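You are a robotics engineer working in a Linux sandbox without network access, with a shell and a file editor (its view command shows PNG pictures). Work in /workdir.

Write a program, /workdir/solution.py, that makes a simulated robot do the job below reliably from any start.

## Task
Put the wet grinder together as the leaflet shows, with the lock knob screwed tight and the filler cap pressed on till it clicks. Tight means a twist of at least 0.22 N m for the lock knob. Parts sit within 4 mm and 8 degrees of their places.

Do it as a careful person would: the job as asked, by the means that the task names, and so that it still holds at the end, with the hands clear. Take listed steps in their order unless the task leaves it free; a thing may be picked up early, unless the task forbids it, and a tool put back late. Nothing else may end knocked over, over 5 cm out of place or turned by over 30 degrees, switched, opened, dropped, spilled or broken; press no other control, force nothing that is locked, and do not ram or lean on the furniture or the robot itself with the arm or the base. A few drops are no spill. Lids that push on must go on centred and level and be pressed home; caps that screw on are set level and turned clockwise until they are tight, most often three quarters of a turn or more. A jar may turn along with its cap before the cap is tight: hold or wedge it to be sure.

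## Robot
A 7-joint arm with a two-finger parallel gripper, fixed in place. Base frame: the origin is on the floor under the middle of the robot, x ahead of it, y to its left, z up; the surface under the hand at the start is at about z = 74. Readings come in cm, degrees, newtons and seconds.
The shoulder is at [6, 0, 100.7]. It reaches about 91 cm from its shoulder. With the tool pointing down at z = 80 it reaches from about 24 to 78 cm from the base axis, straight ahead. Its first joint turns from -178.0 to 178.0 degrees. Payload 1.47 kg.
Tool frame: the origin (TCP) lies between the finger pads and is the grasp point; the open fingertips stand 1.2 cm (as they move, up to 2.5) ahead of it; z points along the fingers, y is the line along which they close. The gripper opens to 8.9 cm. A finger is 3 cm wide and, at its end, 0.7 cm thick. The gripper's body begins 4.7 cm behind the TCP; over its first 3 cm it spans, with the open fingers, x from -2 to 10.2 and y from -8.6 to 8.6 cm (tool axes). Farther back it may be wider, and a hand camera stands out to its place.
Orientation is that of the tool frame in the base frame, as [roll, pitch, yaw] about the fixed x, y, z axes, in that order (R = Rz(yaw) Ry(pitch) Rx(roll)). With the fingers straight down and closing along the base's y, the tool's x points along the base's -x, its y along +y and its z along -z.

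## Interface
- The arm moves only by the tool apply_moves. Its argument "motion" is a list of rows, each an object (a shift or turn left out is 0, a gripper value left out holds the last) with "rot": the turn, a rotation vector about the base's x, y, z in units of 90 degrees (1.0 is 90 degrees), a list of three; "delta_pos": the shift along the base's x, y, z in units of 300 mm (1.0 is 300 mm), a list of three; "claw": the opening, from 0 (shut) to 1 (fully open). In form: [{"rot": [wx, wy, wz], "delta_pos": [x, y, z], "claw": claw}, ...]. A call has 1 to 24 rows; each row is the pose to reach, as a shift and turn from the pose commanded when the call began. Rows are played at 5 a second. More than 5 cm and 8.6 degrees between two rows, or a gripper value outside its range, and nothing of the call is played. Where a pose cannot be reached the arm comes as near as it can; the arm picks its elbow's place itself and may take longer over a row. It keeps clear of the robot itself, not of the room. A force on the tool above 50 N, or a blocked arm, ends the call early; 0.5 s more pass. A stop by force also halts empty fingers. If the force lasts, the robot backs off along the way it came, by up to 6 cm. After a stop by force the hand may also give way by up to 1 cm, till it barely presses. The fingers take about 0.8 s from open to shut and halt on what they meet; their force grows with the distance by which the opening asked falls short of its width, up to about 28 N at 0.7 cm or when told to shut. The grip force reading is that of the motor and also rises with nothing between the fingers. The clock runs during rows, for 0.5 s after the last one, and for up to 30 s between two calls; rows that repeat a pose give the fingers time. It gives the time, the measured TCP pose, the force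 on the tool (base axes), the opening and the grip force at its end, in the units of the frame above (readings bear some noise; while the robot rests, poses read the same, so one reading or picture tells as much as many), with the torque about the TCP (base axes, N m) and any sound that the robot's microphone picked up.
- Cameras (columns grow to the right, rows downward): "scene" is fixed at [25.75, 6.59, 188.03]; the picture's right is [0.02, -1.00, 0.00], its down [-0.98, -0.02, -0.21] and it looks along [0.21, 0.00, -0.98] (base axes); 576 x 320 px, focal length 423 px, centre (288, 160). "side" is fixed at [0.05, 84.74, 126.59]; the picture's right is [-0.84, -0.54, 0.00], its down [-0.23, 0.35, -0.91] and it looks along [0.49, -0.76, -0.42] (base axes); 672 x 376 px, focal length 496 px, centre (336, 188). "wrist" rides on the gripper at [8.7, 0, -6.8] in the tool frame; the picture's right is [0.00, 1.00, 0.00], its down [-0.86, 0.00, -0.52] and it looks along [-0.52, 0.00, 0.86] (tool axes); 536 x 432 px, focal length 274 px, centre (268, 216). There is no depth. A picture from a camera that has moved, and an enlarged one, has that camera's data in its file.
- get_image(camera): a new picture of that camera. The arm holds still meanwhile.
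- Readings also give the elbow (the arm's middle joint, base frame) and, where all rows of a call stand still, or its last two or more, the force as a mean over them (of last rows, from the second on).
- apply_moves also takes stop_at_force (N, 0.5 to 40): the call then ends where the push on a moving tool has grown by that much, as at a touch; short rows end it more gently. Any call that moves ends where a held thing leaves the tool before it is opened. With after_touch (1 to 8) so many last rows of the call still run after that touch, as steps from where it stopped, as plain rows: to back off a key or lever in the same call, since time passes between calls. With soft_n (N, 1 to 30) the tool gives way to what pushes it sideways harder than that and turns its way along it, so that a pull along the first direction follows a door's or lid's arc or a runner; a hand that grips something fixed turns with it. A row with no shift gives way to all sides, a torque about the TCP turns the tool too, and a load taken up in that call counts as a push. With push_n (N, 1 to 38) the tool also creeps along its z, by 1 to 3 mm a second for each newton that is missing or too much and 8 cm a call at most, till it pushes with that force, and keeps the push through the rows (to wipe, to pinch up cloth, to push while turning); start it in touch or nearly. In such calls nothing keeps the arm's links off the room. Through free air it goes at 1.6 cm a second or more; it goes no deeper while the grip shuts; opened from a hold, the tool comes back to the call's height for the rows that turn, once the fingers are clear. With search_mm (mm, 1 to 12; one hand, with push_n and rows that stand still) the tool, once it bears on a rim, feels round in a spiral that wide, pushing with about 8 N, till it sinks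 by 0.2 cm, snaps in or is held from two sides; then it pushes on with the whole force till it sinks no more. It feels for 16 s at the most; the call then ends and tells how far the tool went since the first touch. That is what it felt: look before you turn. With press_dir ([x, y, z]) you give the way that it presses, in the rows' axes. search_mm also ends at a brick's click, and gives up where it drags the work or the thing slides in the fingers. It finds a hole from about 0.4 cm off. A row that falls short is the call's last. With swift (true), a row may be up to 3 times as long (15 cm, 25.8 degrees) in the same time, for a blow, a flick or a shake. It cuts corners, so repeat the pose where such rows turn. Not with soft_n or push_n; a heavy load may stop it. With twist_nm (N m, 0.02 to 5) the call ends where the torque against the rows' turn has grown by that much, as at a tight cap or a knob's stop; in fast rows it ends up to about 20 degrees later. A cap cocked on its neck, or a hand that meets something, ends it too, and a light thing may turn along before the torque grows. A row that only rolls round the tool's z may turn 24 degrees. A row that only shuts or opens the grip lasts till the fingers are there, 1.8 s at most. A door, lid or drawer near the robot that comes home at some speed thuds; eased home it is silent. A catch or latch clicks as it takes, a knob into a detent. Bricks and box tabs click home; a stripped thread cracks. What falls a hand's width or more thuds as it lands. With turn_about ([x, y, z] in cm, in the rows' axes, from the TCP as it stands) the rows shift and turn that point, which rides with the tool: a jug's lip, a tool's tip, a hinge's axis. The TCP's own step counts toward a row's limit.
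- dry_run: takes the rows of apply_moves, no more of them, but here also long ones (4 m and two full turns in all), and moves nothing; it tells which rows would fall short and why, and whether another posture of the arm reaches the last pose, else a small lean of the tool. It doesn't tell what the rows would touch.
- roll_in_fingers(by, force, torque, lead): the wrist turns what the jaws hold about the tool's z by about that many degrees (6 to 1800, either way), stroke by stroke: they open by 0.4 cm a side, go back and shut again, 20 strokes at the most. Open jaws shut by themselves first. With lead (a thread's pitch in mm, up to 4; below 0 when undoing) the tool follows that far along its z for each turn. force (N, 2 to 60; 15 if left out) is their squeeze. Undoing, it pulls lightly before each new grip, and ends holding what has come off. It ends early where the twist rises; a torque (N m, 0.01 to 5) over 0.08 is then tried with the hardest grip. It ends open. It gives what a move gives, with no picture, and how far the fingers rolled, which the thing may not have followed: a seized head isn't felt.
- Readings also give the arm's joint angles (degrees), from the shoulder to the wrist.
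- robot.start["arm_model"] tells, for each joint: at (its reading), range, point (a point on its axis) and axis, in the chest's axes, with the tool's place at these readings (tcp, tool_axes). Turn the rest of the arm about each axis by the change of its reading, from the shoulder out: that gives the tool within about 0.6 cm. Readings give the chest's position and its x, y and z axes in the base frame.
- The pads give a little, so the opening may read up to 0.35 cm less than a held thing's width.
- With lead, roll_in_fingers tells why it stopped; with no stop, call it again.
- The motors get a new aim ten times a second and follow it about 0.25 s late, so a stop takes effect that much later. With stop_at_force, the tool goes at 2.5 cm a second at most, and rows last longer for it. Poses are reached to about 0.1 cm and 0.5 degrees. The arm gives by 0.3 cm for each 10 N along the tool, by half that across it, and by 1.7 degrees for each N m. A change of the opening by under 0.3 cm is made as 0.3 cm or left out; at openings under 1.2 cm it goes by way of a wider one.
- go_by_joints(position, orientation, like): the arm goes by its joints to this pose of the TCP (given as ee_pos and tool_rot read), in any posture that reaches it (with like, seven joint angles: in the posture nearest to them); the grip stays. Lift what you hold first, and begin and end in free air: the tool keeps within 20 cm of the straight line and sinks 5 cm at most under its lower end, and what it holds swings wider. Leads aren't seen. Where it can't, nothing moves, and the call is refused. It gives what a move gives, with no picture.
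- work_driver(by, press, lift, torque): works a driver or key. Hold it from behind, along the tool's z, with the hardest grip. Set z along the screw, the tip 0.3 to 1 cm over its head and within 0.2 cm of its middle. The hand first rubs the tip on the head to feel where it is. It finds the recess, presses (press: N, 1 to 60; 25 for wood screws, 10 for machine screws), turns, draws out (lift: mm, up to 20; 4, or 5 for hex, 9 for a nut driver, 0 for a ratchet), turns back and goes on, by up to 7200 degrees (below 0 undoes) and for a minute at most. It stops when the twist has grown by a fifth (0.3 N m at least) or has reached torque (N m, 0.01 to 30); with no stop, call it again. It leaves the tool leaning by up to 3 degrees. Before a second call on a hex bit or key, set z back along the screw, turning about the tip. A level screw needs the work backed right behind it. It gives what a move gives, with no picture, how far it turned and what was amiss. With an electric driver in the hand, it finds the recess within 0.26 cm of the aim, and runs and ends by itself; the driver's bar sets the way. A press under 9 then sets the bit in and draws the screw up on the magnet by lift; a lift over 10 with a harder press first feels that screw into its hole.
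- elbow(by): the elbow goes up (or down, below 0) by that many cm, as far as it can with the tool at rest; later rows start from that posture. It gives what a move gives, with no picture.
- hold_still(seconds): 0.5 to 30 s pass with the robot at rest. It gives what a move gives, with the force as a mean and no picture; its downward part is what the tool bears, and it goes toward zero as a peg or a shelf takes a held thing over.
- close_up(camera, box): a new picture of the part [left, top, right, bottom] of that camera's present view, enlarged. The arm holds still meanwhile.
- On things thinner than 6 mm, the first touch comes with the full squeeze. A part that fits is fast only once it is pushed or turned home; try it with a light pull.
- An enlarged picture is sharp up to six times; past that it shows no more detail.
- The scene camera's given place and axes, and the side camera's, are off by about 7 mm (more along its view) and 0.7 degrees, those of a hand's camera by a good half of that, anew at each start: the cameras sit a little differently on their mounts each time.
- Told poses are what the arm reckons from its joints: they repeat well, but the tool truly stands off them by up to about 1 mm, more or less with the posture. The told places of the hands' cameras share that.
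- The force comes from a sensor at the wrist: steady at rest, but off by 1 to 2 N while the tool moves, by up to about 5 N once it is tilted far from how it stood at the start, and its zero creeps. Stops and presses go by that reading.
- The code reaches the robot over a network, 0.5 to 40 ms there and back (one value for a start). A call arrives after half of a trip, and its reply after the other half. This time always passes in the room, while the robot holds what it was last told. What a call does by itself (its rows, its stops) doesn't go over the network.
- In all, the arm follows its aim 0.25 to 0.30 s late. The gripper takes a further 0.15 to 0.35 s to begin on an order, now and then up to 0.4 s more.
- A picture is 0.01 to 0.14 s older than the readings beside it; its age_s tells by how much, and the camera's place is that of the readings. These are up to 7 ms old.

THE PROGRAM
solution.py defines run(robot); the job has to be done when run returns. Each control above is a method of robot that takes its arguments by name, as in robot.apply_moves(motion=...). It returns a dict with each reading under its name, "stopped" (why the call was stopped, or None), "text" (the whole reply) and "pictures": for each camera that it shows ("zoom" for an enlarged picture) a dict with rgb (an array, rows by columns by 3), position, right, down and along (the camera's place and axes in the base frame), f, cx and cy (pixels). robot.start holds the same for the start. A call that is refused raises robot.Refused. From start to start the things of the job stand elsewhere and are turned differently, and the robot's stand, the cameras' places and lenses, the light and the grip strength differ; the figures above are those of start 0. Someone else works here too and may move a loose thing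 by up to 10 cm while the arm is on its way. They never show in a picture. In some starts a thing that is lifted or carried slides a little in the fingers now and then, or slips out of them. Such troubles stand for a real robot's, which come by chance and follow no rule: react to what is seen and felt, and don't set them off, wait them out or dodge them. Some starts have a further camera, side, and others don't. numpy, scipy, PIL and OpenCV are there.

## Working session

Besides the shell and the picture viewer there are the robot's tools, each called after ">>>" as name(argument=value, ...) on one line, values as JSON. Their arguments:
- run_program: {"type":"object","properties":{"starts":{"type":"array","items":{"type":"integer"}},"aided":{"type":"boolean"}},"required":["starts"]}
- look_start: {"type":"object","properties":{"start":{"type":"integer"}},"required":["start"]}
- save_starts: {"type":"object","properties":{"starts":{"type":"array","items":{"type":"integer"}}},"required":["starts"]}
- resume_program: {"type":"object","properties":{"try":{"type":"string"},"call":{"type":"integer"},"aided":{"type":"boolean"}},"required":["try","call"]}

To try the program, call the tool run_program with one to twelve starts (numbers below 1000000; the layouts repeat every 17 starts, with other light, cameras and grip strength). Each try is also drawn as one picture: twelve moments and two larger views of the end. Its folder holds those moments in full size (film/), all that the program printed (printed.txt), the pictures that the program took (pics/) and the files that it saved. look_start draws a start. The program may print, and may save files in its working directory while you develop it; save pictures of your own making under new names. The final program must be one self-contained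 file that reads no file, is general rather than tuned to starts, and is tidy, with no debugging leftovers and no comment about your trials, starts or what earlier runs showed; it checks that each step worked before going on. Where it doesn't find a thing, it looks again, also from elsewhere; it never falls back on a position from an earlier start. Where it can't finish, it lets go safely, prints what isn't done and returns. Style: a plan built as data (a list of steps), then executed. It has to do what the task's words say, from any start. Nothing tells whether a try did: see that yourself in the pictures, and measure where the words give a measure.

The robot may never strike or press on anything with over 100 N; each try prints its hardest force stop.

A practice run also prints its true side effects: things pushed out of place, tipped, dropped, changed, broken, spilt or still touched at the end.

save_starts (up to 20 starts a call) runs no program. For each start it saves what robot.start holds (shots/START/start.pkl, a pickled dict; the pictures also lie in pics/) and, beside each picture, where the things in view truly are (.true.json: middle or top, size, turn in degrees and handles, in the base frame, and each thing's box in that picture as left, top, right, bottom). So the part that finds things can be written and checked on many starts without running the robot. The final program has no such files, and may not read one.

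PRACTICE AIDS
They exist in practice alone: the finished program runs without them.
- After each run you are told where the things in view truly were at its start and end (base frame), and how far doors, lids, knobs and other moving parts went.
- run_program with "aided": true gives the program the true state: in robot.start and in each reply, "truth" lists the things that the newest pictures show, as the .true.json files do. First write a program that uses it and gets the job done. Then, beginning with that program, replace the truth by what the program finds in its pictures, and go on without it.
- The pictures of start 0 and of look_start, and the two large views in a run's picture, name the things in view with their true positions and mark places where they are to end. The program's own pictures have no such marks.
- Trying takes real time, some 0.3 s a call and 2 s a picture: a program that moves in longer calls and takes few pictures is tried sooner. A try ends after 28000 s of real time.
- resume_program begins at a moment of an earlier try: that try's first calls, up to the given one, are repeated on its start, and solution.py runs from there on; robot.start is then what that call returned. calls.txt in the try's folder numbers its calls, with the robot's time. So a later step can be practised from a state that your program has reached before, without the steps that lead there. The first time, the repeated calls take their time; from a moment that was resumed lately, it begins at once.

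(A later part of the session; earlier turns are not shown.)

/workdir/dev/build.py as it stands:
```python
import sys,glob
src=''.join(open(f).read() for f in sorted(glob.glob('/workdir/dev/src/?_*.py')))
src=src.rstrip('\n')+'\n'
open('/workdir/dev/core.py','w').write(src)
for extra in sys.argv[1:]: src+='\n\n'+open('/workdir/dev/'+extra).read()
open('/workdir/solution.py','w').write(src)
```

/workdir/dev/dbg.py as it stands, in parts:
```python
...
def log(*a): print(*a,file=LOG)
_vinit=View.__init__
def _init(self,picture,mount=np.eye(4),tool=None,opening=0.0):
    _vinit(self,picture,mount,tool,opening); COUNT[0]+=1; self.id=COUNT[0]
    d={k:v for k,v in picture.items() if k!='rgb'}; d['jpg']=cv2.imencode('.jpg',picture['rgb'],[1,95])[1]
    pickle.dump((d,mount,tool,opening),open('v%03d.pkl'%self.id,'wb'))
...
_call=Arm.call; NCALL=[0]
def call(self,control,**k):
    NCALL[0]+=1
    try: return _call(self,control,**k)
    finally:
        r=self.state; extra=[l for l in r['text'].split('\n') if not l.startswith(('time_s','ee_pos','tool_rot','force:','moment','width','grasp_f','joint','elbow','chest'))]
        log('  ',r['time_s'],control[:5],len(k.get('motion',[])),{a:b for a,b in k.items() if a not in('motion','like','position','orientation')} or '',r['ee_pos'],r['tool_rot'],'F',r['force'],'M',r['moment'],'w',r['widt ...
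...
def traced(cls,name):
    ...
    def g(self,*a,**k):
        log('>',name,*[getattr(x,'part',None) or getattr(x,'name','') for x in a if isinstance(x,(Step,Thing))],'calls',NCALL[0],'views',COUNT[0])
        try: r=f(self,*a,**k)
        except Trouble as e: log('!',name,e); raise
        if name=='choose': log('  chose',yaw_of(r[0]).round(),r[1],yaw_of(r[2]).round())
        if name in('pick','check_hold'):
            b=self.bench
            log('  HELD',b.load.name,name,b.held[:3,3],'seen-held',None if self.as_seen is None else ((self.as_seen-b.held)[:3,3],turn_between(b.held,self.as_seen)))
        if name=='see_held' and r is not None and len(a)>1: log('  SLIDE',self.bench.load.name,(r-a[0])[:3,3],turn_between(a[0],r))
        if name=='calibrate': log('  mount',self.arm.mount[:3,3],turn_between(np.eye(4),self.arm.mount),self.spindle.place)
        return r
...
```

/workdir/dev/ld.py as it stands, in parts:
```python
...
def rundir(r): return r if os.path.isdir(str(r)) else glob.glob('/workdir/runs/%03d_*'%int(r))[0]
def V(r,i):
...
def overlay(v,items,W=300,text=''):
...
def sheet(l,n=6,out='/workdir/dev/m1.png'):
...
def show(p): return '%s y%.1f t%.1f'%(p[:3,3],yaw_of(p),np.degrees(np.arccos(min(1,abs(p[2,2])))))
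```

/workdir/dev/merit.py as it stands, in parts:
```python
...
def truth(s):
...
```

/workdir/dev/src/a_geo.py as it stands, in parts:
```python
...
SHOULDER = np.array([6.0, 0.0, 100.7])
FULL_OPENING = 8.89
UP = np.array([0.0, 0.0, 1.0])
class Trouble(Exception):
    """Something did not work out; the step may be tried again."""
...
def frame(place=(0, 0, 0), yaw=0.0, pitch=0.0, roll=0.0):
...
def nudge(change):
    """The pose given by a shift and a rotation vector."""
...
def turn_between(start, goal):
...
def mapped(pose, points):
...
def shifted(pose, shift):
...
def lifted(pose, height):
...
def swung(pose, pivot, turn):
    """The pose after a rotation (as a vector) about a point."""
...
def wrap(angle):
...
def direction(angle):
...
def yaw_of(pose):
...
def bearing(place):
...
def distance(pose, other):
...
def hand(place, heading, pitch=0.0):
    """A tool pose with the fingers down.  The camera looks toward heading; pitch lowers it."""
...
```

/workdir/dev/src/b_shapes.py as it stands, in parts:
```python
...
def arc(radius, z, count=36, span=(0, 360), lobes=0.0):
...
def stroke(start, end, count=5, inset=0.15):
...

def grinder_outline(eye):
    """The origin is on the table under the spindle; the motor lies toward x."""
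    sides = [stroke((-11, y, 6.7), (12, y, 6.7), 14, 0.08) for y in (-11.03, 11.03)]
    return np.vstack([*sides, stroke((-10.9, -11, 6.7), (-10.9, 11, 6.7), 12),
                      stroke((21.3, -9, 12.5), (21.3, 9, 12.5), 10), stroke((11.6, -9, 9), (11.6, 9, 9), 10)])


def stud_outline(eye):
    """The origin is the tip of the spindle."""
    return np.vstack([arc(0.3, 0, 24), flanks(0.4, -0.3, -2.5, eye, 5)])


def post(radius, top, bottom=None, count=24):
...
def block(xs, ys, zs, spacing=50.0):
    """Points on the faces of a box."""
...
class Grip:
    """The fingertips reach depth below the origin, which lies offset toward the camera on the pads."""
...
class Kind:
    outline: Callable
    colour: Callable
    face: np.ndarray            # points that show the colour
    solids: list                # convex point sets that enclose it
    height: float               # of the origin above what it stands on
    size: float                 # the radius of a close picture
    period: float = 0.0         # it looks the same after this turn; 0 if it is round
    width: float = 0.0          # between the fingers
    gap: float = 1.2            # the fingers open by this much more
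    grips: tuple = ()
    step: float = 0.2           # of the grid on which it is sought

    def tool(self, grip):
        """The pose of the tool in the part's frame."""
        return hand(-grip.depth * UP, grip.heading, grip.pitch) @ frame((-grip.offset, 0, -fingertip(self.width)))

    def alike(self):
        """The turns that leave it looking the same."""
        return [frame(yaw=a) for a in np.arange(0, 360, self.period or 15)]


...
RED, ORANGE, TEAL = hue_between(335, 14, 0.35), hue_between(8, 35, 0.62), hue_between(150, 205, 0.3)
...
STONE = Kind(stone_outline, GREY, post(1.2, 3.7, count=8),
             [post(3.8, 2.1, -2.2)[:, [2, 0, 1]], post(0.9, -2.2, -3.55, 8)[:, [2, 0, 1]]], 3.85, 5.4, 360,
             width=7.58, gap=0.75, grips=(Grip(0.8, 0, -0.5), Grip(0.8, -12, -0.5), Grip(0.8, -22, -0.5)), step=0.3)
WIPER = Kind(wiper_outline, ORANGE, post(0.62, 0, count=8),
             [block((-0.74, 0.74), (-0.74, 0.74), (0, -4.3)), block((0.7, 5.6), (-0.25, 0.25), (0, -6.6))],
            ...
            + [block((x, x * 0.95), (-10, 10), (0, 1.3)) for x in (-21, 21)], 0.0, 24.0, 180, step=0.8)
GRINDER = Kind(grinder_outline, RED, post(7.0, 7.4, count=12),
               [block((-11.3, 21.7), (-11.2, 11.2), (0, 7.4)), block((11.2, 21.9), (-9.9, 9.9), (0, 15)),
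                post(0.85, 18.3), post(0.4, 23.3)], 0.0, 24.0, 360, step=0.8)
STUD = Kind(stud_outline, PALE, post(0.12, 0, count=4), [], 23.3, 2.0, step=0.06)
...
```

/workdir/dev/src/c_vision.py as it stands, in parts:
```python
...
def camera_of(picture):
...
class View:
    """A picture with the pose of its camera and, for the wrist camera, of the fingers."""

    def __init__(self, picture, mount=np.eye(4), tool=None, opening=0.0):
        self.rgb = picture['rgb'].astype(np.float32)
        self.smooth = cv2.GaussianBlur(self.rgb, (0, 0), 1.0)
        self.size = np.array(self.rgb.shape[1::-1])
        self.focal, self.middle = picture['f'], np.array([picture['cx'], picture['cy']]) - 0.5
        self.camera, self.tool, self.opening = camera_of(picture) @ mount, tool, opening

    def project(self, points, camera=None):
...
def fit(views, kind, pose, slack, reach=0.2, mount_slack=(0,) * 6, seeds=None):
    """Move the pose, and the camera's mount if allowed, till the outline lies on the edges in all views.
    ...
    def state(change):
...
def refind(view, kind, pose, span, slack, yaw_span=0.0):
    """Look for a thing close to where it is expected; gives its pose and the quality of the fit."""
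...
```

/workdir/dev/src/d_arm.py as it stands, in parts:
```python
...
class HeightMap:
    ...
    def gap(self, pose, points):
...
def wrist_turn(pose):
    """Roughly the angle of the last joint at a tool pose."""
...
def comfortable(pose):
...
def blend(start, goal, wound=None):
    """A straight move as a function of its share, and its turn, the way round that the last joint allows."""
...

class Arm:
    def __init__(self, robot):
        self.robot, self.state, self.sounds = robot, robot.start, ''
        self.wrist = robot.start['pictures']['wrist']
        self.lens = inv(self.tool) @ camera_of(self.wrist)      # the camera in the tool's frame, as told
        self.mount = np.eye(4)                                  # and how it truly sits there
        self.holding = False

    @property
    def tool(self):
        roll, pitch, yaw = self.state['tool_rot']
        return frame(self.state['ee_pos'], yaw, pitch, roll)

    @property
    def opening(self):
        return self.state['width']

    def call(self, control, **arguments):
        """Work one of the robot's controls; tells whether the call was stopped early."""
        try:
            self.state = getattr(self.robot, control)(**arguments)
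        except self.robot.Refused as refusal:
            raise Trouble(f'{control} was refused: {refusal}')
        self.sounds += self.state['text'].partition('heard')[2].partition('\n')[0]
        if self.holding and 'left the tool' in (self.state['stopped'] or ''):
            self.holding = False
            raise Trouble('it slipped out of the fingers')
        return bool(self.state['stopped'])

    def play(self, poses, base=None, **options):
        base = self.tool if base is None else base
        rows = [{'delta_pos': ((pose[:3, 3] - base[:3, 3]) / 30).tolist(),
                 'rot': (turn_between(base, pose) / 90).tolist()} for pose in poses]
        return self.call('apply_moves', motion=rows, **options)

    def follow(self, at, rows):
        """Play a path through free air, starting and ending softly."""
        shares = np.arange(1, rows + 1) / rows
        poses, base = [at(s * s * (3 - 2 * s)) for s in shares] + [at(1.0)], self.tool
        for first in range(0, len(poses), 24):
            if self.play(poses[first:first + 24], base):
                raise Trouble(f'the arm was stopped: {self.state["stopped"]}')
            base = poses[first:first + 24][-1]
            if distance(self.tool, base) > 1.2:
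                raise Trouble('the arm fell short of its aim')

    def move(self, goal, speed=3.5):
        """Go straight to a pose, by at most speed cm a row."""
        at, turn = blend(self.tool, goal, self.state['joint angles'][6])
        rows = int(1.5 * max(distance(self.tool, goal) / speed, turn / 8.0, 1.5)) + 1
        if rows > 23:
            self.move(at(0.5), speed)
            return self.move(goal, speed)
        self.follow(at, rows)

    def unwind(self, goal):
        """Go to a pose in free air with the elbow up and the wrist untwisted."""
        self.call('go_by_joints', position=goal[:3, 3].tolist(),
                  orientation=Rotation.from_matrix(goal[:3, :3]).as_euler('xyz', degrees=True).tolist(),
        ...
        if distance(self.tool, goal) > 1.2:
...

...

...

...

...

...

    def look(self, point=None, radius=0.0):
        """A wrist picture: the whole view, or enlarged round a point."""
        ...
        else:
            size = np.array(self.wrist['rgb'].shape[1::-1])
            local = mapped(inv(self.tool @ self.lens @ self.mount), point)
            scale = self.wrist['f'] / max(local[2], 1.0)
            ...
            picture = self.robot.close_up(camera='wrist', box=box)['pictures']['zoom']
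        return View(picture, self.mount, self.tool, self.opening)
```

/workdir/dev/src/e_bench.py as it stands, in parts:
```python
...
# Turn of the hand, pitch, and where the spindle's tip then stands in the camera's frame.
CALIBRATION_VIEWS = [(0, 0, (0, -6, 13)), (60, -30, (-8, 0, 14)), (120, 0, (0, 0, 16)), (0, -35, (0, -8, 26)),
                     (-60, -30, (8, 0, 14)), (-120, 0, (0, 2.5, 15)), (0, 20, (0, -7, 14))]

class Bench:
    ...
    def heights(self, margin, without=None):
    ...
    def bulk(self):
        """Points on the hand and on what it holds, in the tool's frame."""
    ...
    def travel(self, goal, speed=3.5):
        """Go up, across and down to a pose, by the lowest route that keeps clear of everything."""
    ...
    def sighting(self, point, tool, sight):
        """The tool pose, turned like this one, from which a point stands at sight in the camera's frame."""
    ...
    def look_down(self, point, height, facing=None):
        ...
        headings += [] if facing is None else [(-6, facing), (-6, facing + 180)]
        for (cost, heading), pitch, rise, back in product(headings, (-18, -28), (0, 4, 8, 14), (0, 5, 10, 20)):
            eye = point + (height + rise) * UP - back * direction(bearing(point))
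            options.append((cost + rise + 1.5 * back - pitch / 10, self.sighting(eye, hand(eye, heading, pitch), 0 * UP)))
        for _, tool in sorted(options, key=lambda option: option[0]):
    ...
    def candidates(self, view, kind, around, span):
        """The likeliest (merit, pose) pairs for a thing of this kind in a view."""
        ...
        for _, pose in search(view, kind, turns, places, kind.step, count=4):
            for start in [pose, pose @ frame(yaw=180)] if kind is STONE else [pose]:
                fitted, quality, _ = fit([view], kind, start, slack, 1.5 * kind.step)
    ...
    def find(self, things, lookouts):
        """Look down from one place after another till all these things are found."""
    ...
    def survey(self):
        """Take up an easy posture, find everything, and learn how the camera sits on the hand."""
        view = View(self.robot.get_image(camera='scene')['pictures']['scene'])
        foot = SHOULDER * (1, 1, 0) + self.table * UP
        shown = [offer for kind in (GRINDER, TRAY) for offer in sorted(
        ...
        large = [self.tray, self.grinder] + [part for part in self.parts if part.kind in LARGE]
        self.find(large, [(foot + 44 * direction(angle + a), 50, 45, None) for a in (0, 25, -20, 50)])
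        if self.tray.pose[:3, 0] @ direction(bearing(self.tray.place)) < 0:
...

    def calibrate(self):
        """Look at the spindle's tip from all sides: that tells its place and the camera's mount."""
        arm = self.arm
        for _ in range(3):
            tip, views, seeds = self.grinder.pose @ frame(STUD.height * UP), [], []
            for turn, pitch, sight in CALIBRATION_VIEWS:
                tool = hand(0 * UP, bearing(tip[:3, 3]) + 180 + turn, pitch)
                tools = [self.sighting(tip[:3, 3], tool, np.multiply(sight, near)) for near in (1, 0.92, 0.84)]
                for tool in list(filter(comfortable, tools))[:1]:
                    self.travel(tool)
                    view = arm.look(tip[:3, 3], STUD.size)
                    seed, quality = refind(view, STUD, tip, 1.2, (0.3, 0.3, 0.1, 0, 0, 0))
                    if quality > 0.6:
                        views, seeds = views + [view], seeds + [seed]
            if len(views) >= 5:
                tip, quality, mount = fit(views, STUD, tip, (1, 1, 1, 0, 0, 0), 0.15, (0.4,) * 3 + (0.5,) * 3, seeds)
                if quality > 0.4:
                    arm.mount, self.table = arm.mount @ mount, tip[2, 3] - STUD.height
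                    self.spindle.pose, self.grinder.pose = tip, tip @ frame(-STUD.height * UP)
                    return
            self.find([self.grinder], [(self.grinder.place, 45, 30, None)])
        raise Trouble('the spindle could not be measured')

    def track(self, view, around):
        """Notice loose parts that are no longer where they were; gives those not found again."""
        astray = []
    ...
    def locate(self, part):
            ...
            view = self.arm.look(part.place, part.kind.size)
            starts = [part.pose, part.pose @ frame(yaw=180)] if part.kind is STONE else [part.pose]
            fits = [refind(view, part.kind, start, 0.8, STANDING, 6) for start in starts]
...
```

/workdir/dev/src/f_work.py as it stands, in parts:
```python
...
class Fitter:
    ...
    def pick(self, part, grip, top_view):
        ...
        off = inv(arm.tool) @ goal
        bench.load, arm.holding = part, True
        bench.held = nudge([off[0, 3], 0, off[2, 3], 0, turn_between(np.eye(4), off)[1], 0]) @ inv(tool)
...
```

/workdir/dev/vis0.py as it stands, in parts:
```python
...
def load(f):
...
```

View /workdir/dev/m1.png

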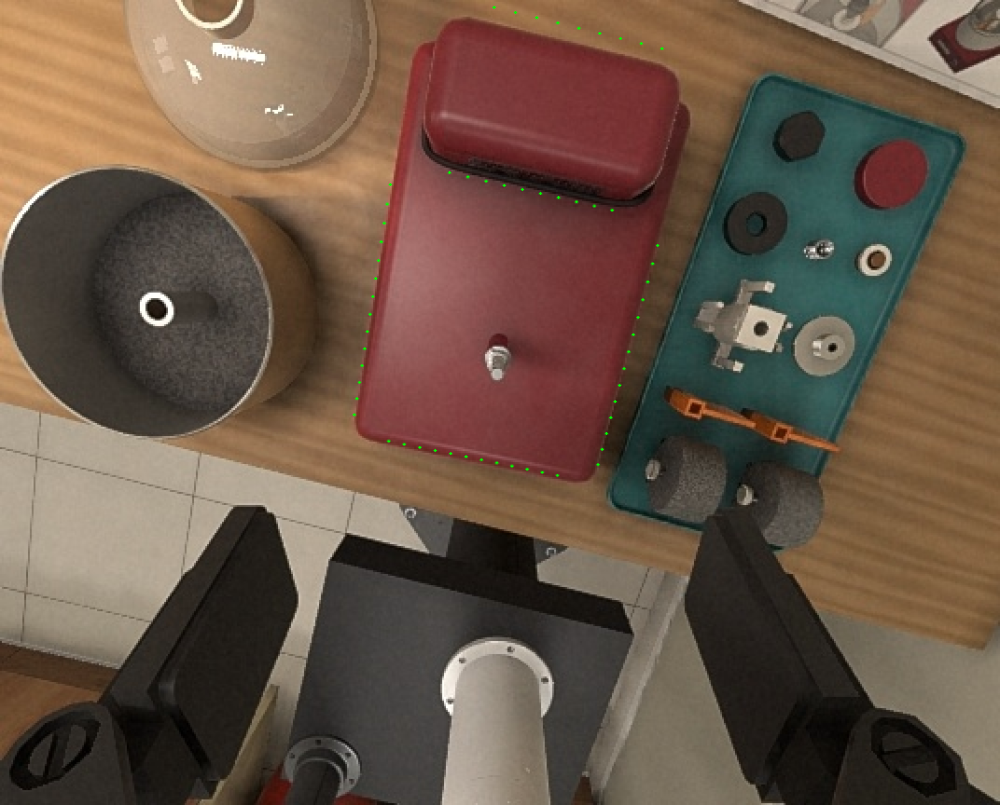

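```bash
cd /workdir/dev; cat > t2.py <<'E'
from ld import *
import dataclasses
def go(eye):
    sides = [stroke((-9.5, y, 6.7), (19.5, y, 6.7), 18, 0.02) for y in (-11.03, 11.03)]
    return np.vstack([*sides, stroke((-10.9, -11, 6.7), (-10.9, 11, 6.7), 12),
                      stroke((20.2, -8, 13), (20.2, 8, 13), 10), stroke((11.6, -9, 7.4), (11.6, 9, 7.4), 10),
                      *[stroke((13.5,y,13),(18.5,y,13),4) for y in (-9.2,9.2)], arc(0.85,17,8)])
G=dataclasses.replace(GRINDER,outline=go)
l=[]
for i in (2,3,4,5):
    v=V(30,i); g=frame((44.4,10.25,74),3)
    g,q,_=fit([v],G,g,(1,1,.01,0,0,5),0.6); print(show(g),q)
    im=overlay(v,[(G,g,(0,255,0))],1600)
    c=(v.project(mapped(g,[5,0,8]))*1600/536).astype(int); c=np.clip(c,[400,400],[1200,im.shape[0]-400])
    l.append(cv2.resize(im[c[1]-400:c[1]+400,c[0]-400:c[0]+400],(640,640),interpolation=cv2.INTER_AREA))
sheet(l,2)
E
python t2.py
```

```text
[44.37 10.16 74.  ] y3.4 t0.0 0.5357142857142857
[44.22 10.26 74.  ] y2.8 t0.0 0.6219512195121951
[44.22 10.21 74.  ] y2.8 t0.0 0.6428571428571429
[44.7   9.75 74.  ] y2.5 t0.0 0.6041666666666666
```

View /workdir/dev/m1.png

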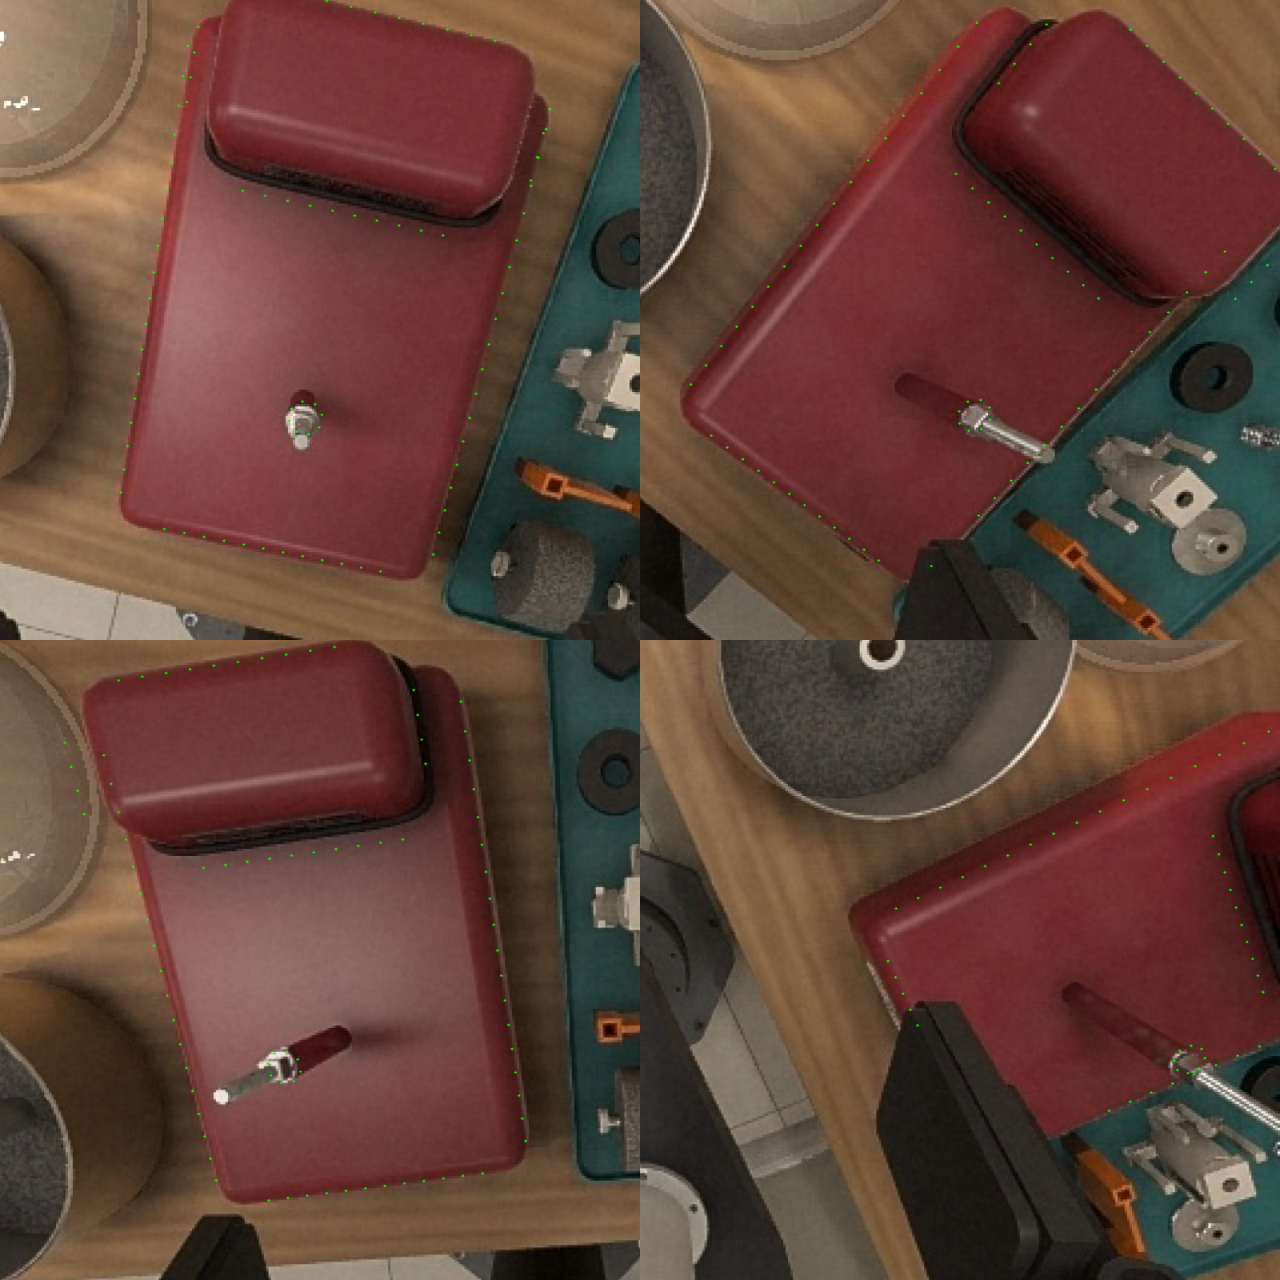

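```bash
cd /workdir/dev; cat > x1.py <<'E'
def run(robot):
    np.set_printoptions(precision=3, suppress=True, linewidth=220)
    arm=Arm(robot)
    arm.unwind(hand((45,0,112),180,0))
    for p,h,pi in [((45,0,110),180,0),((55,10,108),240,-20),((40,-20,108),100,0),((60,-10,108),180,30),((35,20,110),280,-10)]:
        arm.move(hand(p,h,pi)); t0=arm.tool
        r=robot.get_image(camera='wrist'); c0=camera_of(r['pictures']['wrist']); keys=[k for k in r if k not in('pictures','text')]
        arm.call('hold_still',seconds=1.0); t1=arm.tool
        r=robot.close_up(camera='wrist',box=[100,100,300,260]); c1=camera_of(r['pictures']['zoom'])
        print('settle',(t1-t0)[:3,3],turn_between(t0,t1),'cam',(c1-c0)[:3,3],'lens',(inv(t1)@c1)[:3,3],turn_between(arm.lens,inv(t1)@c1))
    print(keys,[k for k in r if k not in('pictures','text')],r['text'], {k:v for k,v in r['pictures']['zoom'].items() if k!='rgb'})
E
python build.py x1.py
```

```text
(no output)
```

>>> run_program(starts=[0])

```text
start 0: the program crashed; ended at 26 s after 15 calls; force stops 0; side effects: none; picture: runs/031_start0/film.png
truly, at the start (base frame, cm): wet grinder middle [49.3, 10.5, 85.6], turned -87.0 degrees; drive ring middle [60.3, -9.5, 75.0], turned -91.0 degrees; grinder drum middle [39.8, 37.6, 79.4], turned -88.0 degrees; nylon washer middle [60.2, -21.0, 75.4], turned -91.0 degrees; roller holder middle [51.3, -10.9, 77.3], turned -91.0 degrees; roller stone middle [36.3, -9.6, 78.2], turned -91.0 degrees; batter wiper middle [43.3, -10.0, 77.7], turned 179.0 degrees; roller stone middle [36.2, -18.9, 78.2], turned -91.0 degrees; batter wiper middle [43.2, -18.0, 77.7], turned 179.0 degrees; pressure plate middle [51.7, -20.1, 75.2], turned -91.0 degrees; steel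 spring middle [59.8, -15.8, 75.3], turned -91.0 degrees; drum lid middle [63.5, 37.2, 77.9], turned -94.0 degrees; lock knob middle [67.8, -10.1, 75.5], turned -91.0 degrees; filler cap middle [67.4, -19.6, 75.1], turned -91.0 degrees; teal tray middle [51.3, -14.9, 76.7], turned -91.0 degrees
truly, at the end (base frame, cm): wet grinder middle [49.3, 10.5, 85.6], turned -87.0 degrees; drive ring middle [60.3, -9.5, 75.0], turned -91.0 degrees; grinder drum middle [39.8, 37.6, 79.4], turned -88.0 degrees; nylon washer middle [60.2, -21.0, 75.4], turned -91.0 degrees; roller holder middle [51.3, -10.9, 77.3], turned -91.0 degrees; roller stone middle [36.3, -9.6, 78.2], turned -91.0 degrees; batter wiper middle [43.3, -10.0, 77.7], turned 179.0 degrees; roller stone middle [36.2, -18.9, 78.2], turned -91.0 degrees; batter wiper middle [43.2, -18.0, 77.7], turned 179.0 degrees; pressure plate middle [51.7, -20.1, 75.2], turned -91.0 degrees; steel spring middle [59.8, -15.8, 75.3], turned -91.0 degrees; drum lid middle [63.5, 37.2, 77.9], turned -94.0 degrees; lock knob middle [67.8, -10.1, 75.5], turned -91.0 degrees; filler cap middle [67.4, -19.6, 75.1], turned -91.0 degrees; teal tray middle [51.3, -14.9, 76.7], turned -91.0 degrees; leaflet middle [85.4, -19.2, 87.3], turned -94.0 degrees
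settle [0.   0.   0.01] [0. 0. 0.] cam [0. 0. 0.] lens [ 8.738  0.027 -6.796] [-0.05   0.221  0.013]
settle [-0.01  0.    0.  ] [0. 0. 0.] cam [-0.01  0.    0.01] lens [ 8.666  0.089 -6.785] [-0.144  0.113 -0.042]
settle [0.01 0.01 0.  ] [0. 0. 0.] cam [ 0.02  0.02 -0.01] lens [ 8.694 -0.076 -6.805] [ 0.088  0.168 -0.005]
Traceback (most recent call last):
  File "solution.py", line 1143, in run
    arm.move(hand(p,h,pi)); t0=arm.tool
    ~~~~~~~~^^^^^^^^^^^^^^
  File "solution.py", line 621, in move
    self.follow(at, rows)
    ~~~~~~~~~~~^^^^^^^^^^
  File "solution.py", line 612, in follow
    raise Trouble('the arm fell short of its aim')
<run_path>.Trouble: the arm fell short of its aim
```

```bash
cd /workdir/dev; python - <<'E'
import re
p='src/b_shapes.py'; s=open(p).read()
a=s.index('def grinder_outline'); b=s.index('def stud_outline')
s=s[:a]+'''def grinder_outline(eye):
    """The origin is on the table under the spindle; the motor lies toward x."""
    sides = [stroke((-9.5, y, z), (19, y, z), 16, 0) for y in (-11.03, 11.03) for z in [6.7 if eye[1] / y < 1 else 1]]
    return np.vstack([*sides, stroke((-10.9, -11, 6.7), (-10.9, 11, 6.7), 12), arc(0.85, 17, 10),
                      stroke((20.2, -8, 13), (20.2, 8, 13), 10), stroke((12.3, -8, 7.4), (12.3, 8, 7.4), 12)])


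'''+s[b:]
s=s.replace("""    step: float = 0.2           # of the grid on which it is sought
""","""    step: float = 0.2           # of the grid on which it is sought
    twins: tuple = ()           # poses, in its own frame, that are easily mistaken for it
""")
s=s.replace("""grips=(Grip(0.8, 0, -0.5), Grip(0.8, -12, -0.5), Grip(0.8, -22, -0.5)), step=0.3)""","""grips=(Grip(0.8, 0, -0.5), Grip(0.8, -12, -0.5), Grip(0.8, -22, -0.5)),
             step=0.3, twins=(frame(yaw=180),))""")
s=s.replace("""GRINDER = Kind(grinder_outline, RED, post(7.0, 7.4, count=12),
               [block((-11.3, 21.7), (-11.2, 11.2), (0, 7.4)), block((11.2, 21.9), (-9.9, 9.9), (0, 15)),
                post(0.85, 18.3), post(0.4, 23.3)], 0.0, 24.0, 360, step=0.8)""","""GRINDER = Kind(grinder_outline, RED, block((-8, 18), (-8, 8), (7.4, 7.4), 9),
               [block((-11.2, 21), (-11.2, 11.2), (0, 7.4)), block((12, 20.8), (-8.8, 8.8), (0, 15)),
                post(0.85, 18.3), post(0.4, 23.3)], 0.0, 24.0, 360, step=0.8, twins=(frame((9.8, 0, 0), 180),))""")
open(p,'w').write(s)
p='src/e_bench.py'; s=open(p).read()
s=s.replace("for start in [pose, pose @ frame(yaw=180)] if kind is STONE else [pose]:","for start in [pose, *(pose @ twin for twin in kind.twins)]:")
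s=s.replace("starts = [part.pose, part.pose @ frame(yaw=180)] if part.kind is STONE else [part.pose]","starts = [part.pose, *(part.pose @ twin for twin in part.kind.twins)]")
open(p,'w').write(s)
E
python build.py; cat > t3.py <<'E'
from ld import *
from merit import truth
import time
class B(Bench):
    def __init__(s): s.table=74
b=B(); foot=SHOULDER*(1,1,0)+74*UP
for s in range(17):
    st=pickle.load(open('/workdir/shots/%d/start.pkl'%s,'rb')); v=View(st['pictures']['scene']); c,a=truth(s)['GRINDER'][0]
    R=sorted(b.candidates(v,GRINDER,foot,75),key=lambda o:-o[0])
    print(s,[(round(float(m),2),(p[:2,3]-c[:2]).round(1).tolist(),round(wrap(yaw_of(p)-a))) for m,p in R[:3]])
for r in [d for d in glob.glob('/workdir/runs/029*')+glob.glob('/workdir/runs/030*')]:
  s=int(r.split('start')[1]); c,a=truth(s)['GRINDER'][0]
  for i in (2,3,4):
    v=V(r,i); R=sorted(b.candidates(v,GRINDER,foot,75),key=lambda o:-o[0])
    print(r[-12:],i,[(round(float(m),2),(p[:2,3]-c[:2]).round(1).tolist(),round(wrap(yaw_of(p)-a))) for m,p in R[:3]])
E
python t3.py
```

```text
0 [(0.41, [0.3, 0.3], 0), (0.13, [9.4, 0.7], 180)]
1 [(0.31, [0.2, 1.4], 0), (0.11, [9.7, 2.2], 180)]
2 [(0.53, [-0.4, -0.6], 1), (0.17, [5.9, -7.2], -179)]
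3 [(0.48, [1.4, -0.6], 0), (0.23, [8.9, 6.5], 180)]
4 []
5 []
6 [(0.45, [0.4, -0.9], 0), (0.26, [6.8, 6.7], -180)]
7 [(0.12, [-0.3, 0.2], -1), (0.04, [9.4, 0.0], 176)]
8 [(0.07, [-2.9, 3.5], -3), (0.03, [4.4, 9.9], 176)]
9 [(0.37, [0.5, -0.2], 0), (0.25, [4.6, -0.1], 0), (0.2, [9.8, -0.0], -180)]
10 [(0.4, [-0.4, -0.7], 0), (0.25, [6.4, -7.5], -180), (0.05, [-2.2, -15.0], -98)]
11 []
12 [(0.42, [0.1, -0.3], -1), (0.16, [10.0, 0.2], 179)]
13 [(0.35, [-0.0, 0.2], 0), (0.16, [10.4, 0.8], 180)]
14 [(0.38, [0.2, 0.8], 0), (0.18, [7.0, 8.0], 180), (0.03, [0.2, 14.6], -149)]
15 []
16 [(0.03, [-1.4, 8.1], -87), (0.03, [5.3, 1.5], 93)]
s/029_start0 2 [(0.35, [-0.2, -0.1], 0), (0.09, [10.2, 0.4], 180)]
s/029_start0 3 []
s/029_start0 4 []
s/030_start0 2 [(0.31, [-0.2, -0.1], 0), (0.07, [9.8, 0.5], -180)]
s/030_start0 3 [(0.18, [-0.1, -0.5], -2), (0.07, [9.8, -0.4], 177), (0.06, [4.6, -0.4], -3)]
s/030_start0 4 [(0.33, [-0.1, -0.1], 0), (0.11, [9.7, 0.4], 180)]
```

```bash
cd /workdir/dev; python - <<'E'
p='src/d_arm.py'; s=open(p).read()
a=s.index('class Arm:'); b=s.index('    def look(self')
s=s[:a]+'''class Arm:
    def __init__(self, robot):
        self.robot, self.state, self.sounds = robot, robot.start, ''
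        self.wrist = robot.start['pictures']['wrist']
        self.lens = inv(self.tool) @ camera_of(self.wrist)      # the camera in the tool's frame, as told
        self.mount = np.eye(4)                                  # and how it truly sits there
        self.aim, self.holding = self.tool, False               # the pose last commanded

    @property
    def tool(self):
        roll, pitch, yaw = self.state['tool_rot']
        return frame(self.state['ee_pos'], yaw, pitch, roll)

    @property
    def opening(self):
        return self.state['width']

    def call(self, control, aim=None, **arguments):
        """Work one of the robot's controls, which is to end at aim; tells whether it was stopped early."""
        try:
            self.state = getattr(self.robot, control)(**arguments)
        except self.robot.Refused as refusal:
            raise Trouble(f'{control} was refused: {refusal}')
        stopped, tool = self.state['stopped'] or '', self.tool
        astray = aim is None or distance(aim, tool) > 0.2 or norm(turn_between(aim, tool)) > 0.8
        self.aim = tool if stopped or astray else aim
        self.sounds += self.state['text'].partition('heard')[2].partition('\\n')[0]
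        if self.holding and ('left the tool' in stopped or abs(self.opening - self.holding) > 0.45):
            self.holding = False
            raise Trouble('it slipped out of the fingers')
        return bool(stopped)

    def play(self, poses, **options):
        rows = [{'delta_pos': ((pose[:3, 3] - self.aim[:3, 3]) / 30).tolist(),
                 'rot': (turn_between(self.aim, pose) / 90).tolist()} for pose in poses]
        return self.call('apply_moves', poses[-1], motion=rows, **options)

    def move(self, goal, speed=3.5):
        """Go straight through free air to a pose, by at most speed cm a row, starting and ending softly."""
        at, turn = blend(self.aim, goal, self.state['joint angles'][6])
        rows = int(1.5 * max(distance(self.aim, goal) / speed, turn / 8.0, 1.5)) + 1
        if rows > 23:
            self.move(at(0.5), speed)
            return self.move(goal, speed)
        if self.play([at(s * s * (3 - 2 * s)) for s in np.arange(1, rows + 1) / rows] + [goal]):
            raise Trouble(f'the arm was stopped: {self.state["stopped"]}')
        if distance(self.tool, goal) > 1.2:
            raise Trouble('the arm fell short of its aim')

    def unwind(self, goal):
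        """Go to a pose in free air with the elbow up and the wrist untwisted."""
        self.call('go_by_joints', goal, position=goal[:3, 3].tolist(),
                  orientation=Rotation.from_matrix(goal[:3, :3]).as_euler('xyz', degrees=True).tolist(),
                  like=[float(bearing(goal[:3, 3])), 0, 0, 100, 0, 85, float(wrist_turn(goal))])
        if distance(self.tool, goal) > 1.2:
            raise Trouble('the arm fell short of its aim')

    def creep(self, goal, step=0.25, force=None):
        """Go straight up or down to a pose in even steps; tells whether the force guard stopped it."""
        rise = self.aim[2, 3] - goal[2, 3]
        rows = int(abs(rise) / step) + 1
        poses = [lifted(goal, rise * (1 - k / rows)) for k in range(1, rows + 1)]
        guard = {'stop_at_force': force} if force else {}
        return any(self.play(poses[first:first + 24], **guard) for first in range(0, rows, 24))

    def settle(self, goal):
        """Come down onto a pose from just above it, taking out the sideways error on the way."""
        self.creep(lifted(goal, 0.35), 0.3)
        self.aim = shifted(self.aim, (self.tool - self.aim)[:3, 3] * (1, 1, 0))
        self.creep(goal, 0.2)

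    def feel(self, force):
        """Push down, feeling round for the way in."""
        self.call('apply_moves', motion=[{}] * 2, push_n=force, search_mm=3, press_dir=[0, 0, -1])

    def roll(self, angle, step, sink=0.0, **options):
        """Turn about the upright, clockwise below 0; tells whether the turn was stopped."""
        rows, place = int(abs(angle) / step) + 1, self.aim[:3, 3]
        return self.call('apply_moves', lifted(swung(self.aim, place, angle * UP), -sink), **options, motion=[
            {'rot': [0, 0, angle / 90 * k / rows], 'delta_pos': [0, 0, -sink / 30 * k / rows]}
            for k in range(1, rows + 1)])

    def grip(self, opening):
        self.holding = False
        self.call('apply_moves', self.aim, motion=[{'claw': float(np.clip(opening / FULL_OPENING, 0, 1))}] * 2)

'''+s[b:]
open(p,'w').write(s)

p='src/e_bench.py'; s=open(p).read()
s=s.replace("""CALIBRATION_VIEWS = [(0, 0, (0, -6, 13)), (60, -30, (-8, 0, 14)), (120, 0, (0, 0, 16)), (0, -35, (0, -8, 26)),
                     (-60, -30, (8, 0, 14)), (-120, 0, (0, 2.5, 15)), (0, 20, (0, -7, 14))]""",
"""CALIBRATION_VIEWS = [(0, 0, (0, 0, 16)), (60, -30, (-8, 0, 14)), (120, 0, (0, 0, 16)), (0, -25, (0, -8, 22)),
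                     (-60, -30, (8, 0, 14)), (-120, 0, (0, 2.5, 15)), (0, 20, (0, -7, 14)), (0, 0, (0, -6, 13))]""")
a=s.index('    def calibrate'); b=s.index('    def track')
s=s[:a]+'''    def calibrate(self):
        """Look at the spindle's tip from all sides: that tells its place and the camera's mount."""
        arm = self.arm
        for _ in range(3):
            self.find([self.grinder], [(mapped(self.grinder.pose, (3, y, 0)), 45, 30, None) for y in (0, 8, -8)])
            tip, views, seeds = self.grinder.pose @ frame(STUD.height * UP), [], []
            for turn, pitch, sight in CALIBRATION_VIEWS:
                tool = hand(0 * UP, bearing(tip[:3, 3]) + 180 + turn, pitch)
                tools = [self.sighting(tip[:3, 3], tool, np.multiply(sight, near)) for near in (1, 0.92, 0.84)]
                for tool in list(filter(comfortable, tools))[:1]:
                    self.travel(tool)
                    view = arm.look(tip[:3, 3], STUD.size)
                    seed, quality = refind(view, STUD, tip, 1.2, (0.3, 0.3, 0.1, 0, 0, 0))
                    if quality > 0.6:
                        views, seeds = views + [view], seeds + [seed]
                        tip = np.mean(seeds, 0)
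            if len(views) >= 5:
                tip, quality, mount = fit(views, STUD, tip, (1, 1, 1, 0, 0, 0), 0.15, (0.4,) * 3 + (0.5,) * 3, seeds)
                if quality > 0.4:
                    arm.mount, self.table = arm.mount @ mount, tip[2, 3] - STUD.height
                    self.spindle.pose, self.grinder.pose = tip, tip @ frame(-STUD.height * UP)
                    return
        raise Trouble('the spindle could not be measured')

'''+s[b:]
s=s.replace("""        self.find(large, [(foot + 44 * direction(angle + a), 50, 45, None) for a in (0, 25, -20, 50)])""",
"""        self.find(large, [(foot + far * direction(angle + a), 48, 45, None)
                          for far, a in ((50, 5), (55, 25), (45, -20), (45, 50), (60, 0))])""")
s=s.replace("product(headings, (-18, -28), (0, 4, 8, 14), (0, 5, 10, 20)):","product(headings, (-18, -28), (0, 4, 8, 14), (0, 5, 10, 20)):")
s=s.replace("""            options.append((cost + rise + 1.5 * back - pitch / 10, self.sighting(eye, hand(eye, heading, pitch), 0 * UP)))""",
"""            cost += rise + 1.5 * back + (pitch if height > 40 else -pitch) / 10
            options.append((cost, self.sighting(eye, hand(eye, heading, pitch), 0 * UP)))""")
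open(p,'w').write(s)
p='src/f_work.py'; s=open(p).read()
s=s.replace("bench.load, arm.holding = part, True","bench.load, arm.holding = part, arm.opening")
open(p,'w').write(s)
p='dbg.py'; s=open(p).read()
s=s.replace("def call(self,control,**k):","def call(self,control,aim=None,**k):").replace("_call(self,control,**k)","_call(self,control,aim,**k)")
open(p,'w').write(s)
E
cat > x1.py <<'E'
def run(robot):
    f=Fitter(robot); b=f.bench; arm=b.arm
    b.survey()
    tip=b.spindle.pose; rng=np.random.default_rng(0); n=0; ids=[]
    while n<26:
        tool=hand(0*UP,bearing(tip[:3,3])+180+rng.uniform(-140,140),rng.uniform(-30,25))
        tool=b.sighting(tip[:3,3],tool,(rng.uniform(-8,8),rng.uniform(-7,2),rng.uniform(12,18)))
        if not comfortable(tool) or b.heights(2.0).gap(tool,b.bulk())<2: continue
        b.travel(tool); v=arm.look(tip[:3,3],STUD.size); n+=1; ids.append(v.id)
    print(ids, tip[:3,3])
E
python build.py dbg.py x1.py
```

```text
(no output)
```

>>> run_program(starts=[3])

```text
start 3: the program ran to its end; ended at 183 s after 86 calls; force stops 0; side effects: none; picture: runs/032_start3/film.png
truly, at the start (base frame, cm): wet grinder middle [25.7, 48.7, 85.6], turned -46.0 degrees; drive ring middle [47.4, 42.4, 75.0], turned -45.0 degrees; grinder drum middle [2.5, 61.4, 79.4], turned -41.0 degrees; nylon washer middle [55.5, 34.3, 75.4], turned -45.0 degrees; roller holder middle [42.1, 35.0, 77.3], turned -45.0 degrees; roller stone middle [30.7, 25.2, 78.2], turned -45.0 degrees; batter wiper middle [35.9, 29.9, 77.7], turned -135.0 degrees; roller stone middle [37.2, 18.6, 78.2], turned -45.0 degrees; batter wiper middle [41.5, 24.2, 77.7], turned -135.0 degrees; pressure plate middle [48.9, 28.8, 75.2], turned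 -45.0 degrees; steel spring middle [51.5, 37.6, 75.3], turned -45.0 degrees; drum lid middle [18.7, 80.3, 77.9], turned -42.0 degrees; lock knob middle [53.0, 47.4, 75.5], turned -45.0 degrees; filler cap middle [59.5, 40.4, 75.1], turned -45.0 degrees; teal tray middle [44.9, 32.2, 76.7], turned -45.0 degrees
truly, at the end (base frame, cm): wet grinder middle [25.7, 48.7, 85.6], turned -46.0 degrees; drive ring middle [47.4, 42.4, 75.0], turned -45.0 degrees; grinder drum middle [2.5, 61.4, 79.4], turned -41.0 degrees; nylon washer middle [55.5, 34.3, 75.4], turned -45.0 degrees; roller holder middle [42.1, 35.0, 77.3], turned -45.0 degrees; roller stone middle [30.7, 25.2, 78.2], turned -45.0 degrees; batter wiper middle [35.9, 29.9, 77.7], turned -135.0 degrees; roller stone middle [37.2, 18.6, 78.2], turned -45.0 degrees; batter wiper middle [41.5, 24.2, 77.7], turned -135.0 degrees; pressure plate middle [48.9, 28.8, 75.2], turned -45.0 degrees; steel spring middle [51.5, 37.6, 75.3], turned -45.0 degrees; drum lid middle [18.7, 80.3, 77.9], turned -42.0 degrees; lock knob middle [53.0, 47.4, 75.5], turned -45.0 degrees; filler cap middle [59.5, 40.4, 75.1], turned -45.0 degrees; teal tray middle [44.9, 32.2, 76.7], turned -45.0 degrees
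[14, 15, 16, 17, 18, 19, 20, 21, 22, 23, 24, 25, 26, 27, 28, 29, 30, 31, 32, 33, 34, 35, 36, 37, 38, 39] [22.25 45.35 97.3 ]
```

```bash
cd /workdir/dev; grep -v "   fit [^S]" ../runs/032_start3/log.txt | grep -E "fit STUD|mount|^>" | head -20; cat > t4.py <<'E'
from ld import *
from scipy.optimize import least_squares
r=32; tip=frame((22.25,45.35,97.3))
VS=[V(r,i) for i in range(14,40)]
raw=[pickle.load(open(rundir(r)+'/v%03d.pkl'%v.id,'rb')) for v in VS]
obs=[];L=[]
for v,(d,m,t,o) in zip(VS,raw):
    p,q=refind(v,STUD,tip,0.5,(0.3,0.3,0.01,0,0,0))
    c=camera_of(d); 
    if q>0.6: obs.append((mapped(inv(v.camera),p[:3,3]),c,t)); L.append(inv(t)@c)
print(len(obs)); L0=L[0].copy(); L0[:3,3]=np.mean([l[:3,3] for l in L],0); L0[:3,:3]=Rotation.from_matrix([l[:3,:3] for l in L]).mean().as_matrix()
print(L0[:3,3],Rotation.from_matrix(L0[:3,:3]).as_euler('xyz',degrees=True))
np.set_printoptions(precision=3)
for name in ('cam','tool'):
    def res(x):
        out=[]
        for loc,c,t in obs:
            C=(c if name=='cam' else t@L0)@nudge(x[3:]); l=mapped(inv(C),x[:3]); out+=list(l[:2]-loc[:2]/loc[2]*l[2])
        return np.array(out)
    s=least_squares(res,np.r_[tip[:3,3],np.zeros(6)]); print(name,s.x,'rms',s.fun.std(),'max',abs(s.fun).max())
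for (loc,c,t),l in list(zip(obs,L))[:12]:
    print(round(wrist_turn(t)),'tool-frame',(l-L0)[:3,3],turn_between(L0,l),'base',(c-t@L0)[:3,3],turn_between(t@L0,c))
E
python t4.py
```

```text
> survey calls 0 views 0
> find calls 1 views 1
> calibrate calls 3 views 3
> find calls 3 views 3
   fit STUD [5] [22.09 45.56 97.31] y44.0 t0.0 d [-0.    0.06  0.  ] q0.97
   fit STUD [6] [21.9  45.17 97.33] y44.0 t0.0 d [0.01 0.01 0.02] q1.00
   fit STUD [7] [22.15 45.08 97.33] y44.0 t0.0 d [-0.04  0.02  0.01] q1.00
   fit STUD [8] [22.03 45.65 97.32] y44.0 t0.0 d [-0.02 -0.02  0.  ] q1.00
   fit STUD [9] [22.35 45.46 97.34] y44.0 t0.0 d [ 0.01 -0.    0.01] q0.97
   fit STUD [10] [22.46 45.43 97.34] y44.0 t0.0 d [ 0.05 -0.06  0.01] q1.00
   fit STUD [11] [22.14 45.66 97.33] y44.0 t0.0 d [-0.02 -0.03 -0.  ] q1.00
   fit STUD [12] [22.12 45.66 97.34] y44.0 t0.0 d [-0.04  0.03  0.01] q1.00
   fit STUD [5, 6, 7, 8, 9, 10, 11, 12] [22.25 45.35 97.3 ] y44.0 t0.0 d [ 0.09 -0.11 -0.03] q0.85
  mount [0.07 0.09 0.29] [-0.05  0.53  0.12] [22.25 45.35 97.3 ]
> find calls 14 views 12
26
[ 8.67  0.03 -6.78] [-31.15   0.01  89.91]
cam [22.249 45.351 97.327  0.138  0.134  0.28   0.064  0.313  0.084] rms 0.015987104070273248 max 0.03516954284684903
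tool [22.171 45.316 97.315  0.109  0.139  0.295  0.054  0.276  0.086] rms 0.016898399543215113 max 0.04559724952568356
-52 tool-frame [ 0.004  0.048 -0.002] [-0.048 -0.021  0.007] base [0.044 0.018 0.003] [-0.005 -0.049 -0.019]
-118 tool-frame [-0.103 -0.007 -0.021] [0.065 0.012 0.012] base [0.102 0.003 0.027] [-0.065  0.006 -0.016]
-102 tool-frame [-0.061  0.014 -0.021] [-0.021 -0.007  0.032] base [ 0.064 -0.009 -0.013] [-0.001 -0.008 -0.038]
93 tool-frame [ 0.043 -0.057 -0.044] [-0.03   0.006  0.06 ] base [0.071 0.034 0.029] [-0.046  0.011 -0.048]
134 tool-frame [-0.022 -0.107  0.015] [ 0.063 -0.01   0.049] base [ 0.088  0.064 -0.022] [ 0.045 -0.063 -0.021]
38 tool-frame [ 0.072 -0.019 -0.035] [-0.034  0.039  0.019] base [0.052 0.064 0.002] [-0.006 -0.055 -0.004]
-59 tool-frame [-0.013  0.058 -0.016] [ 0.046  0.028 -0.032] base [0.057 0.019 0.014] [0.001 0.049 0.039]
57 tool-frame [ 0.065 -0.047  0.019] [ 0.008  0.063 -0.01 ] base [ 0.049  0.065 -0.015] [ 0.025 -0.058  0.01 ]
-21 tool-frame [0.039 0.042 0.013] [ 0.054  0.041 -0.013] base [ 0.042  0.042 -0.004] [0.041 0.05  0.024]
-119 tool-frame [-0.078 -0.002 -0.008] [-0.006 -0.015 -0.015] base [ 0.077 -0.002 -0.015] [ 0.01  -0.015  0.013]
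-92 tool-frame [-0.069  0.043 -0.009] [ 0.073 -0.012 -0.015] base [ 0.081  0.004 -0.012] [-0.063  0.022  0.036]
104 tool-frame [ 0.018 -0.089  0.01 ] [ 0.007 -0.002  0.003] base [ 0.058  0.07  -0.008] [ 0.007 -0.001 -0.002]
```

```bash
cd /workdir/dev; python - <<'E'
p='src/c_vision.py'; s=open(p).read()
s=s.replace("def __init__(self, picture, mount=np.eye(4), tool=None, opening=0.0):","def __init__(self, picture, camera, tool=None, opening=0.0):")
s=s.replace("self.camera, self.tool, self.opening = camera_of(picture) @ mount, tool, opening","self.camera, self.tool, self.opening = camera, tool, opening")
open(p,'w').write(s)
p='src/d_arm.py'; s=open(p).read()
s=s.replace("""        self.lens = inv(self.tool) @ camera_of(self.wrist)      # the camera in the tool's frame, as told
        self.mount = np.eye(4)                                  # and how it truly sits there
        self.aim, self.holding = self.tool, False               # the pose last commanded
""","""        self.lens = inv(self.tool) @ camera_of(self.wrist)      # the camera in the tool's frame
        self.aim = self.tool                                    # the pose last commanded
        self.holding = None                                     # the width of what the fingers hold
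""")
s=s.replace("self.holding = False","self.holding = None")
s=s.replace("inv(self.tool @ self.lens @ self.mount)","inv(self.tool @ self.lens)")
s=s.replace("return View(picture, self.mount, self.tool, self.opening)","return View(picture, self.tool @ self.lens, self.tool, self.opening)")
open(p,'w').write(s)
p='src/e_bench.py'; s=open(p).read()
s=s.replace("arm.mount, self.table = arm.mount @ mount,","arm.lens, self.table = arm.lens @ mount,")
s=s.replace("""        view = View(self.robot.get_image(camera='scene')['pictures']['scene'])
""","""        picture = self.robot.get_image(camera='scene')['pictures']['scene']
        view = View(picture, camera_of(picture))
""")
open(p,'w').write(s)
p='dbg.py'; s=open(p).read()
s=s.replace("def _init(self,picture,mount=np.eye(4),tool=None,opening=0.0):","def _init(self,picture,mount,tool=None,opening=0.0):")
s=s.replace("log('  mount',self.arm.mount[:3,3],turn_between(np.eye(4),self.arm.mount),self.spindle.place)","log('  mount',self.arm.lens[:3,3],self.spindle.place)")
open(p,'w').write(s)
E
python build.py dbg.py
```

```text
(no output)
```

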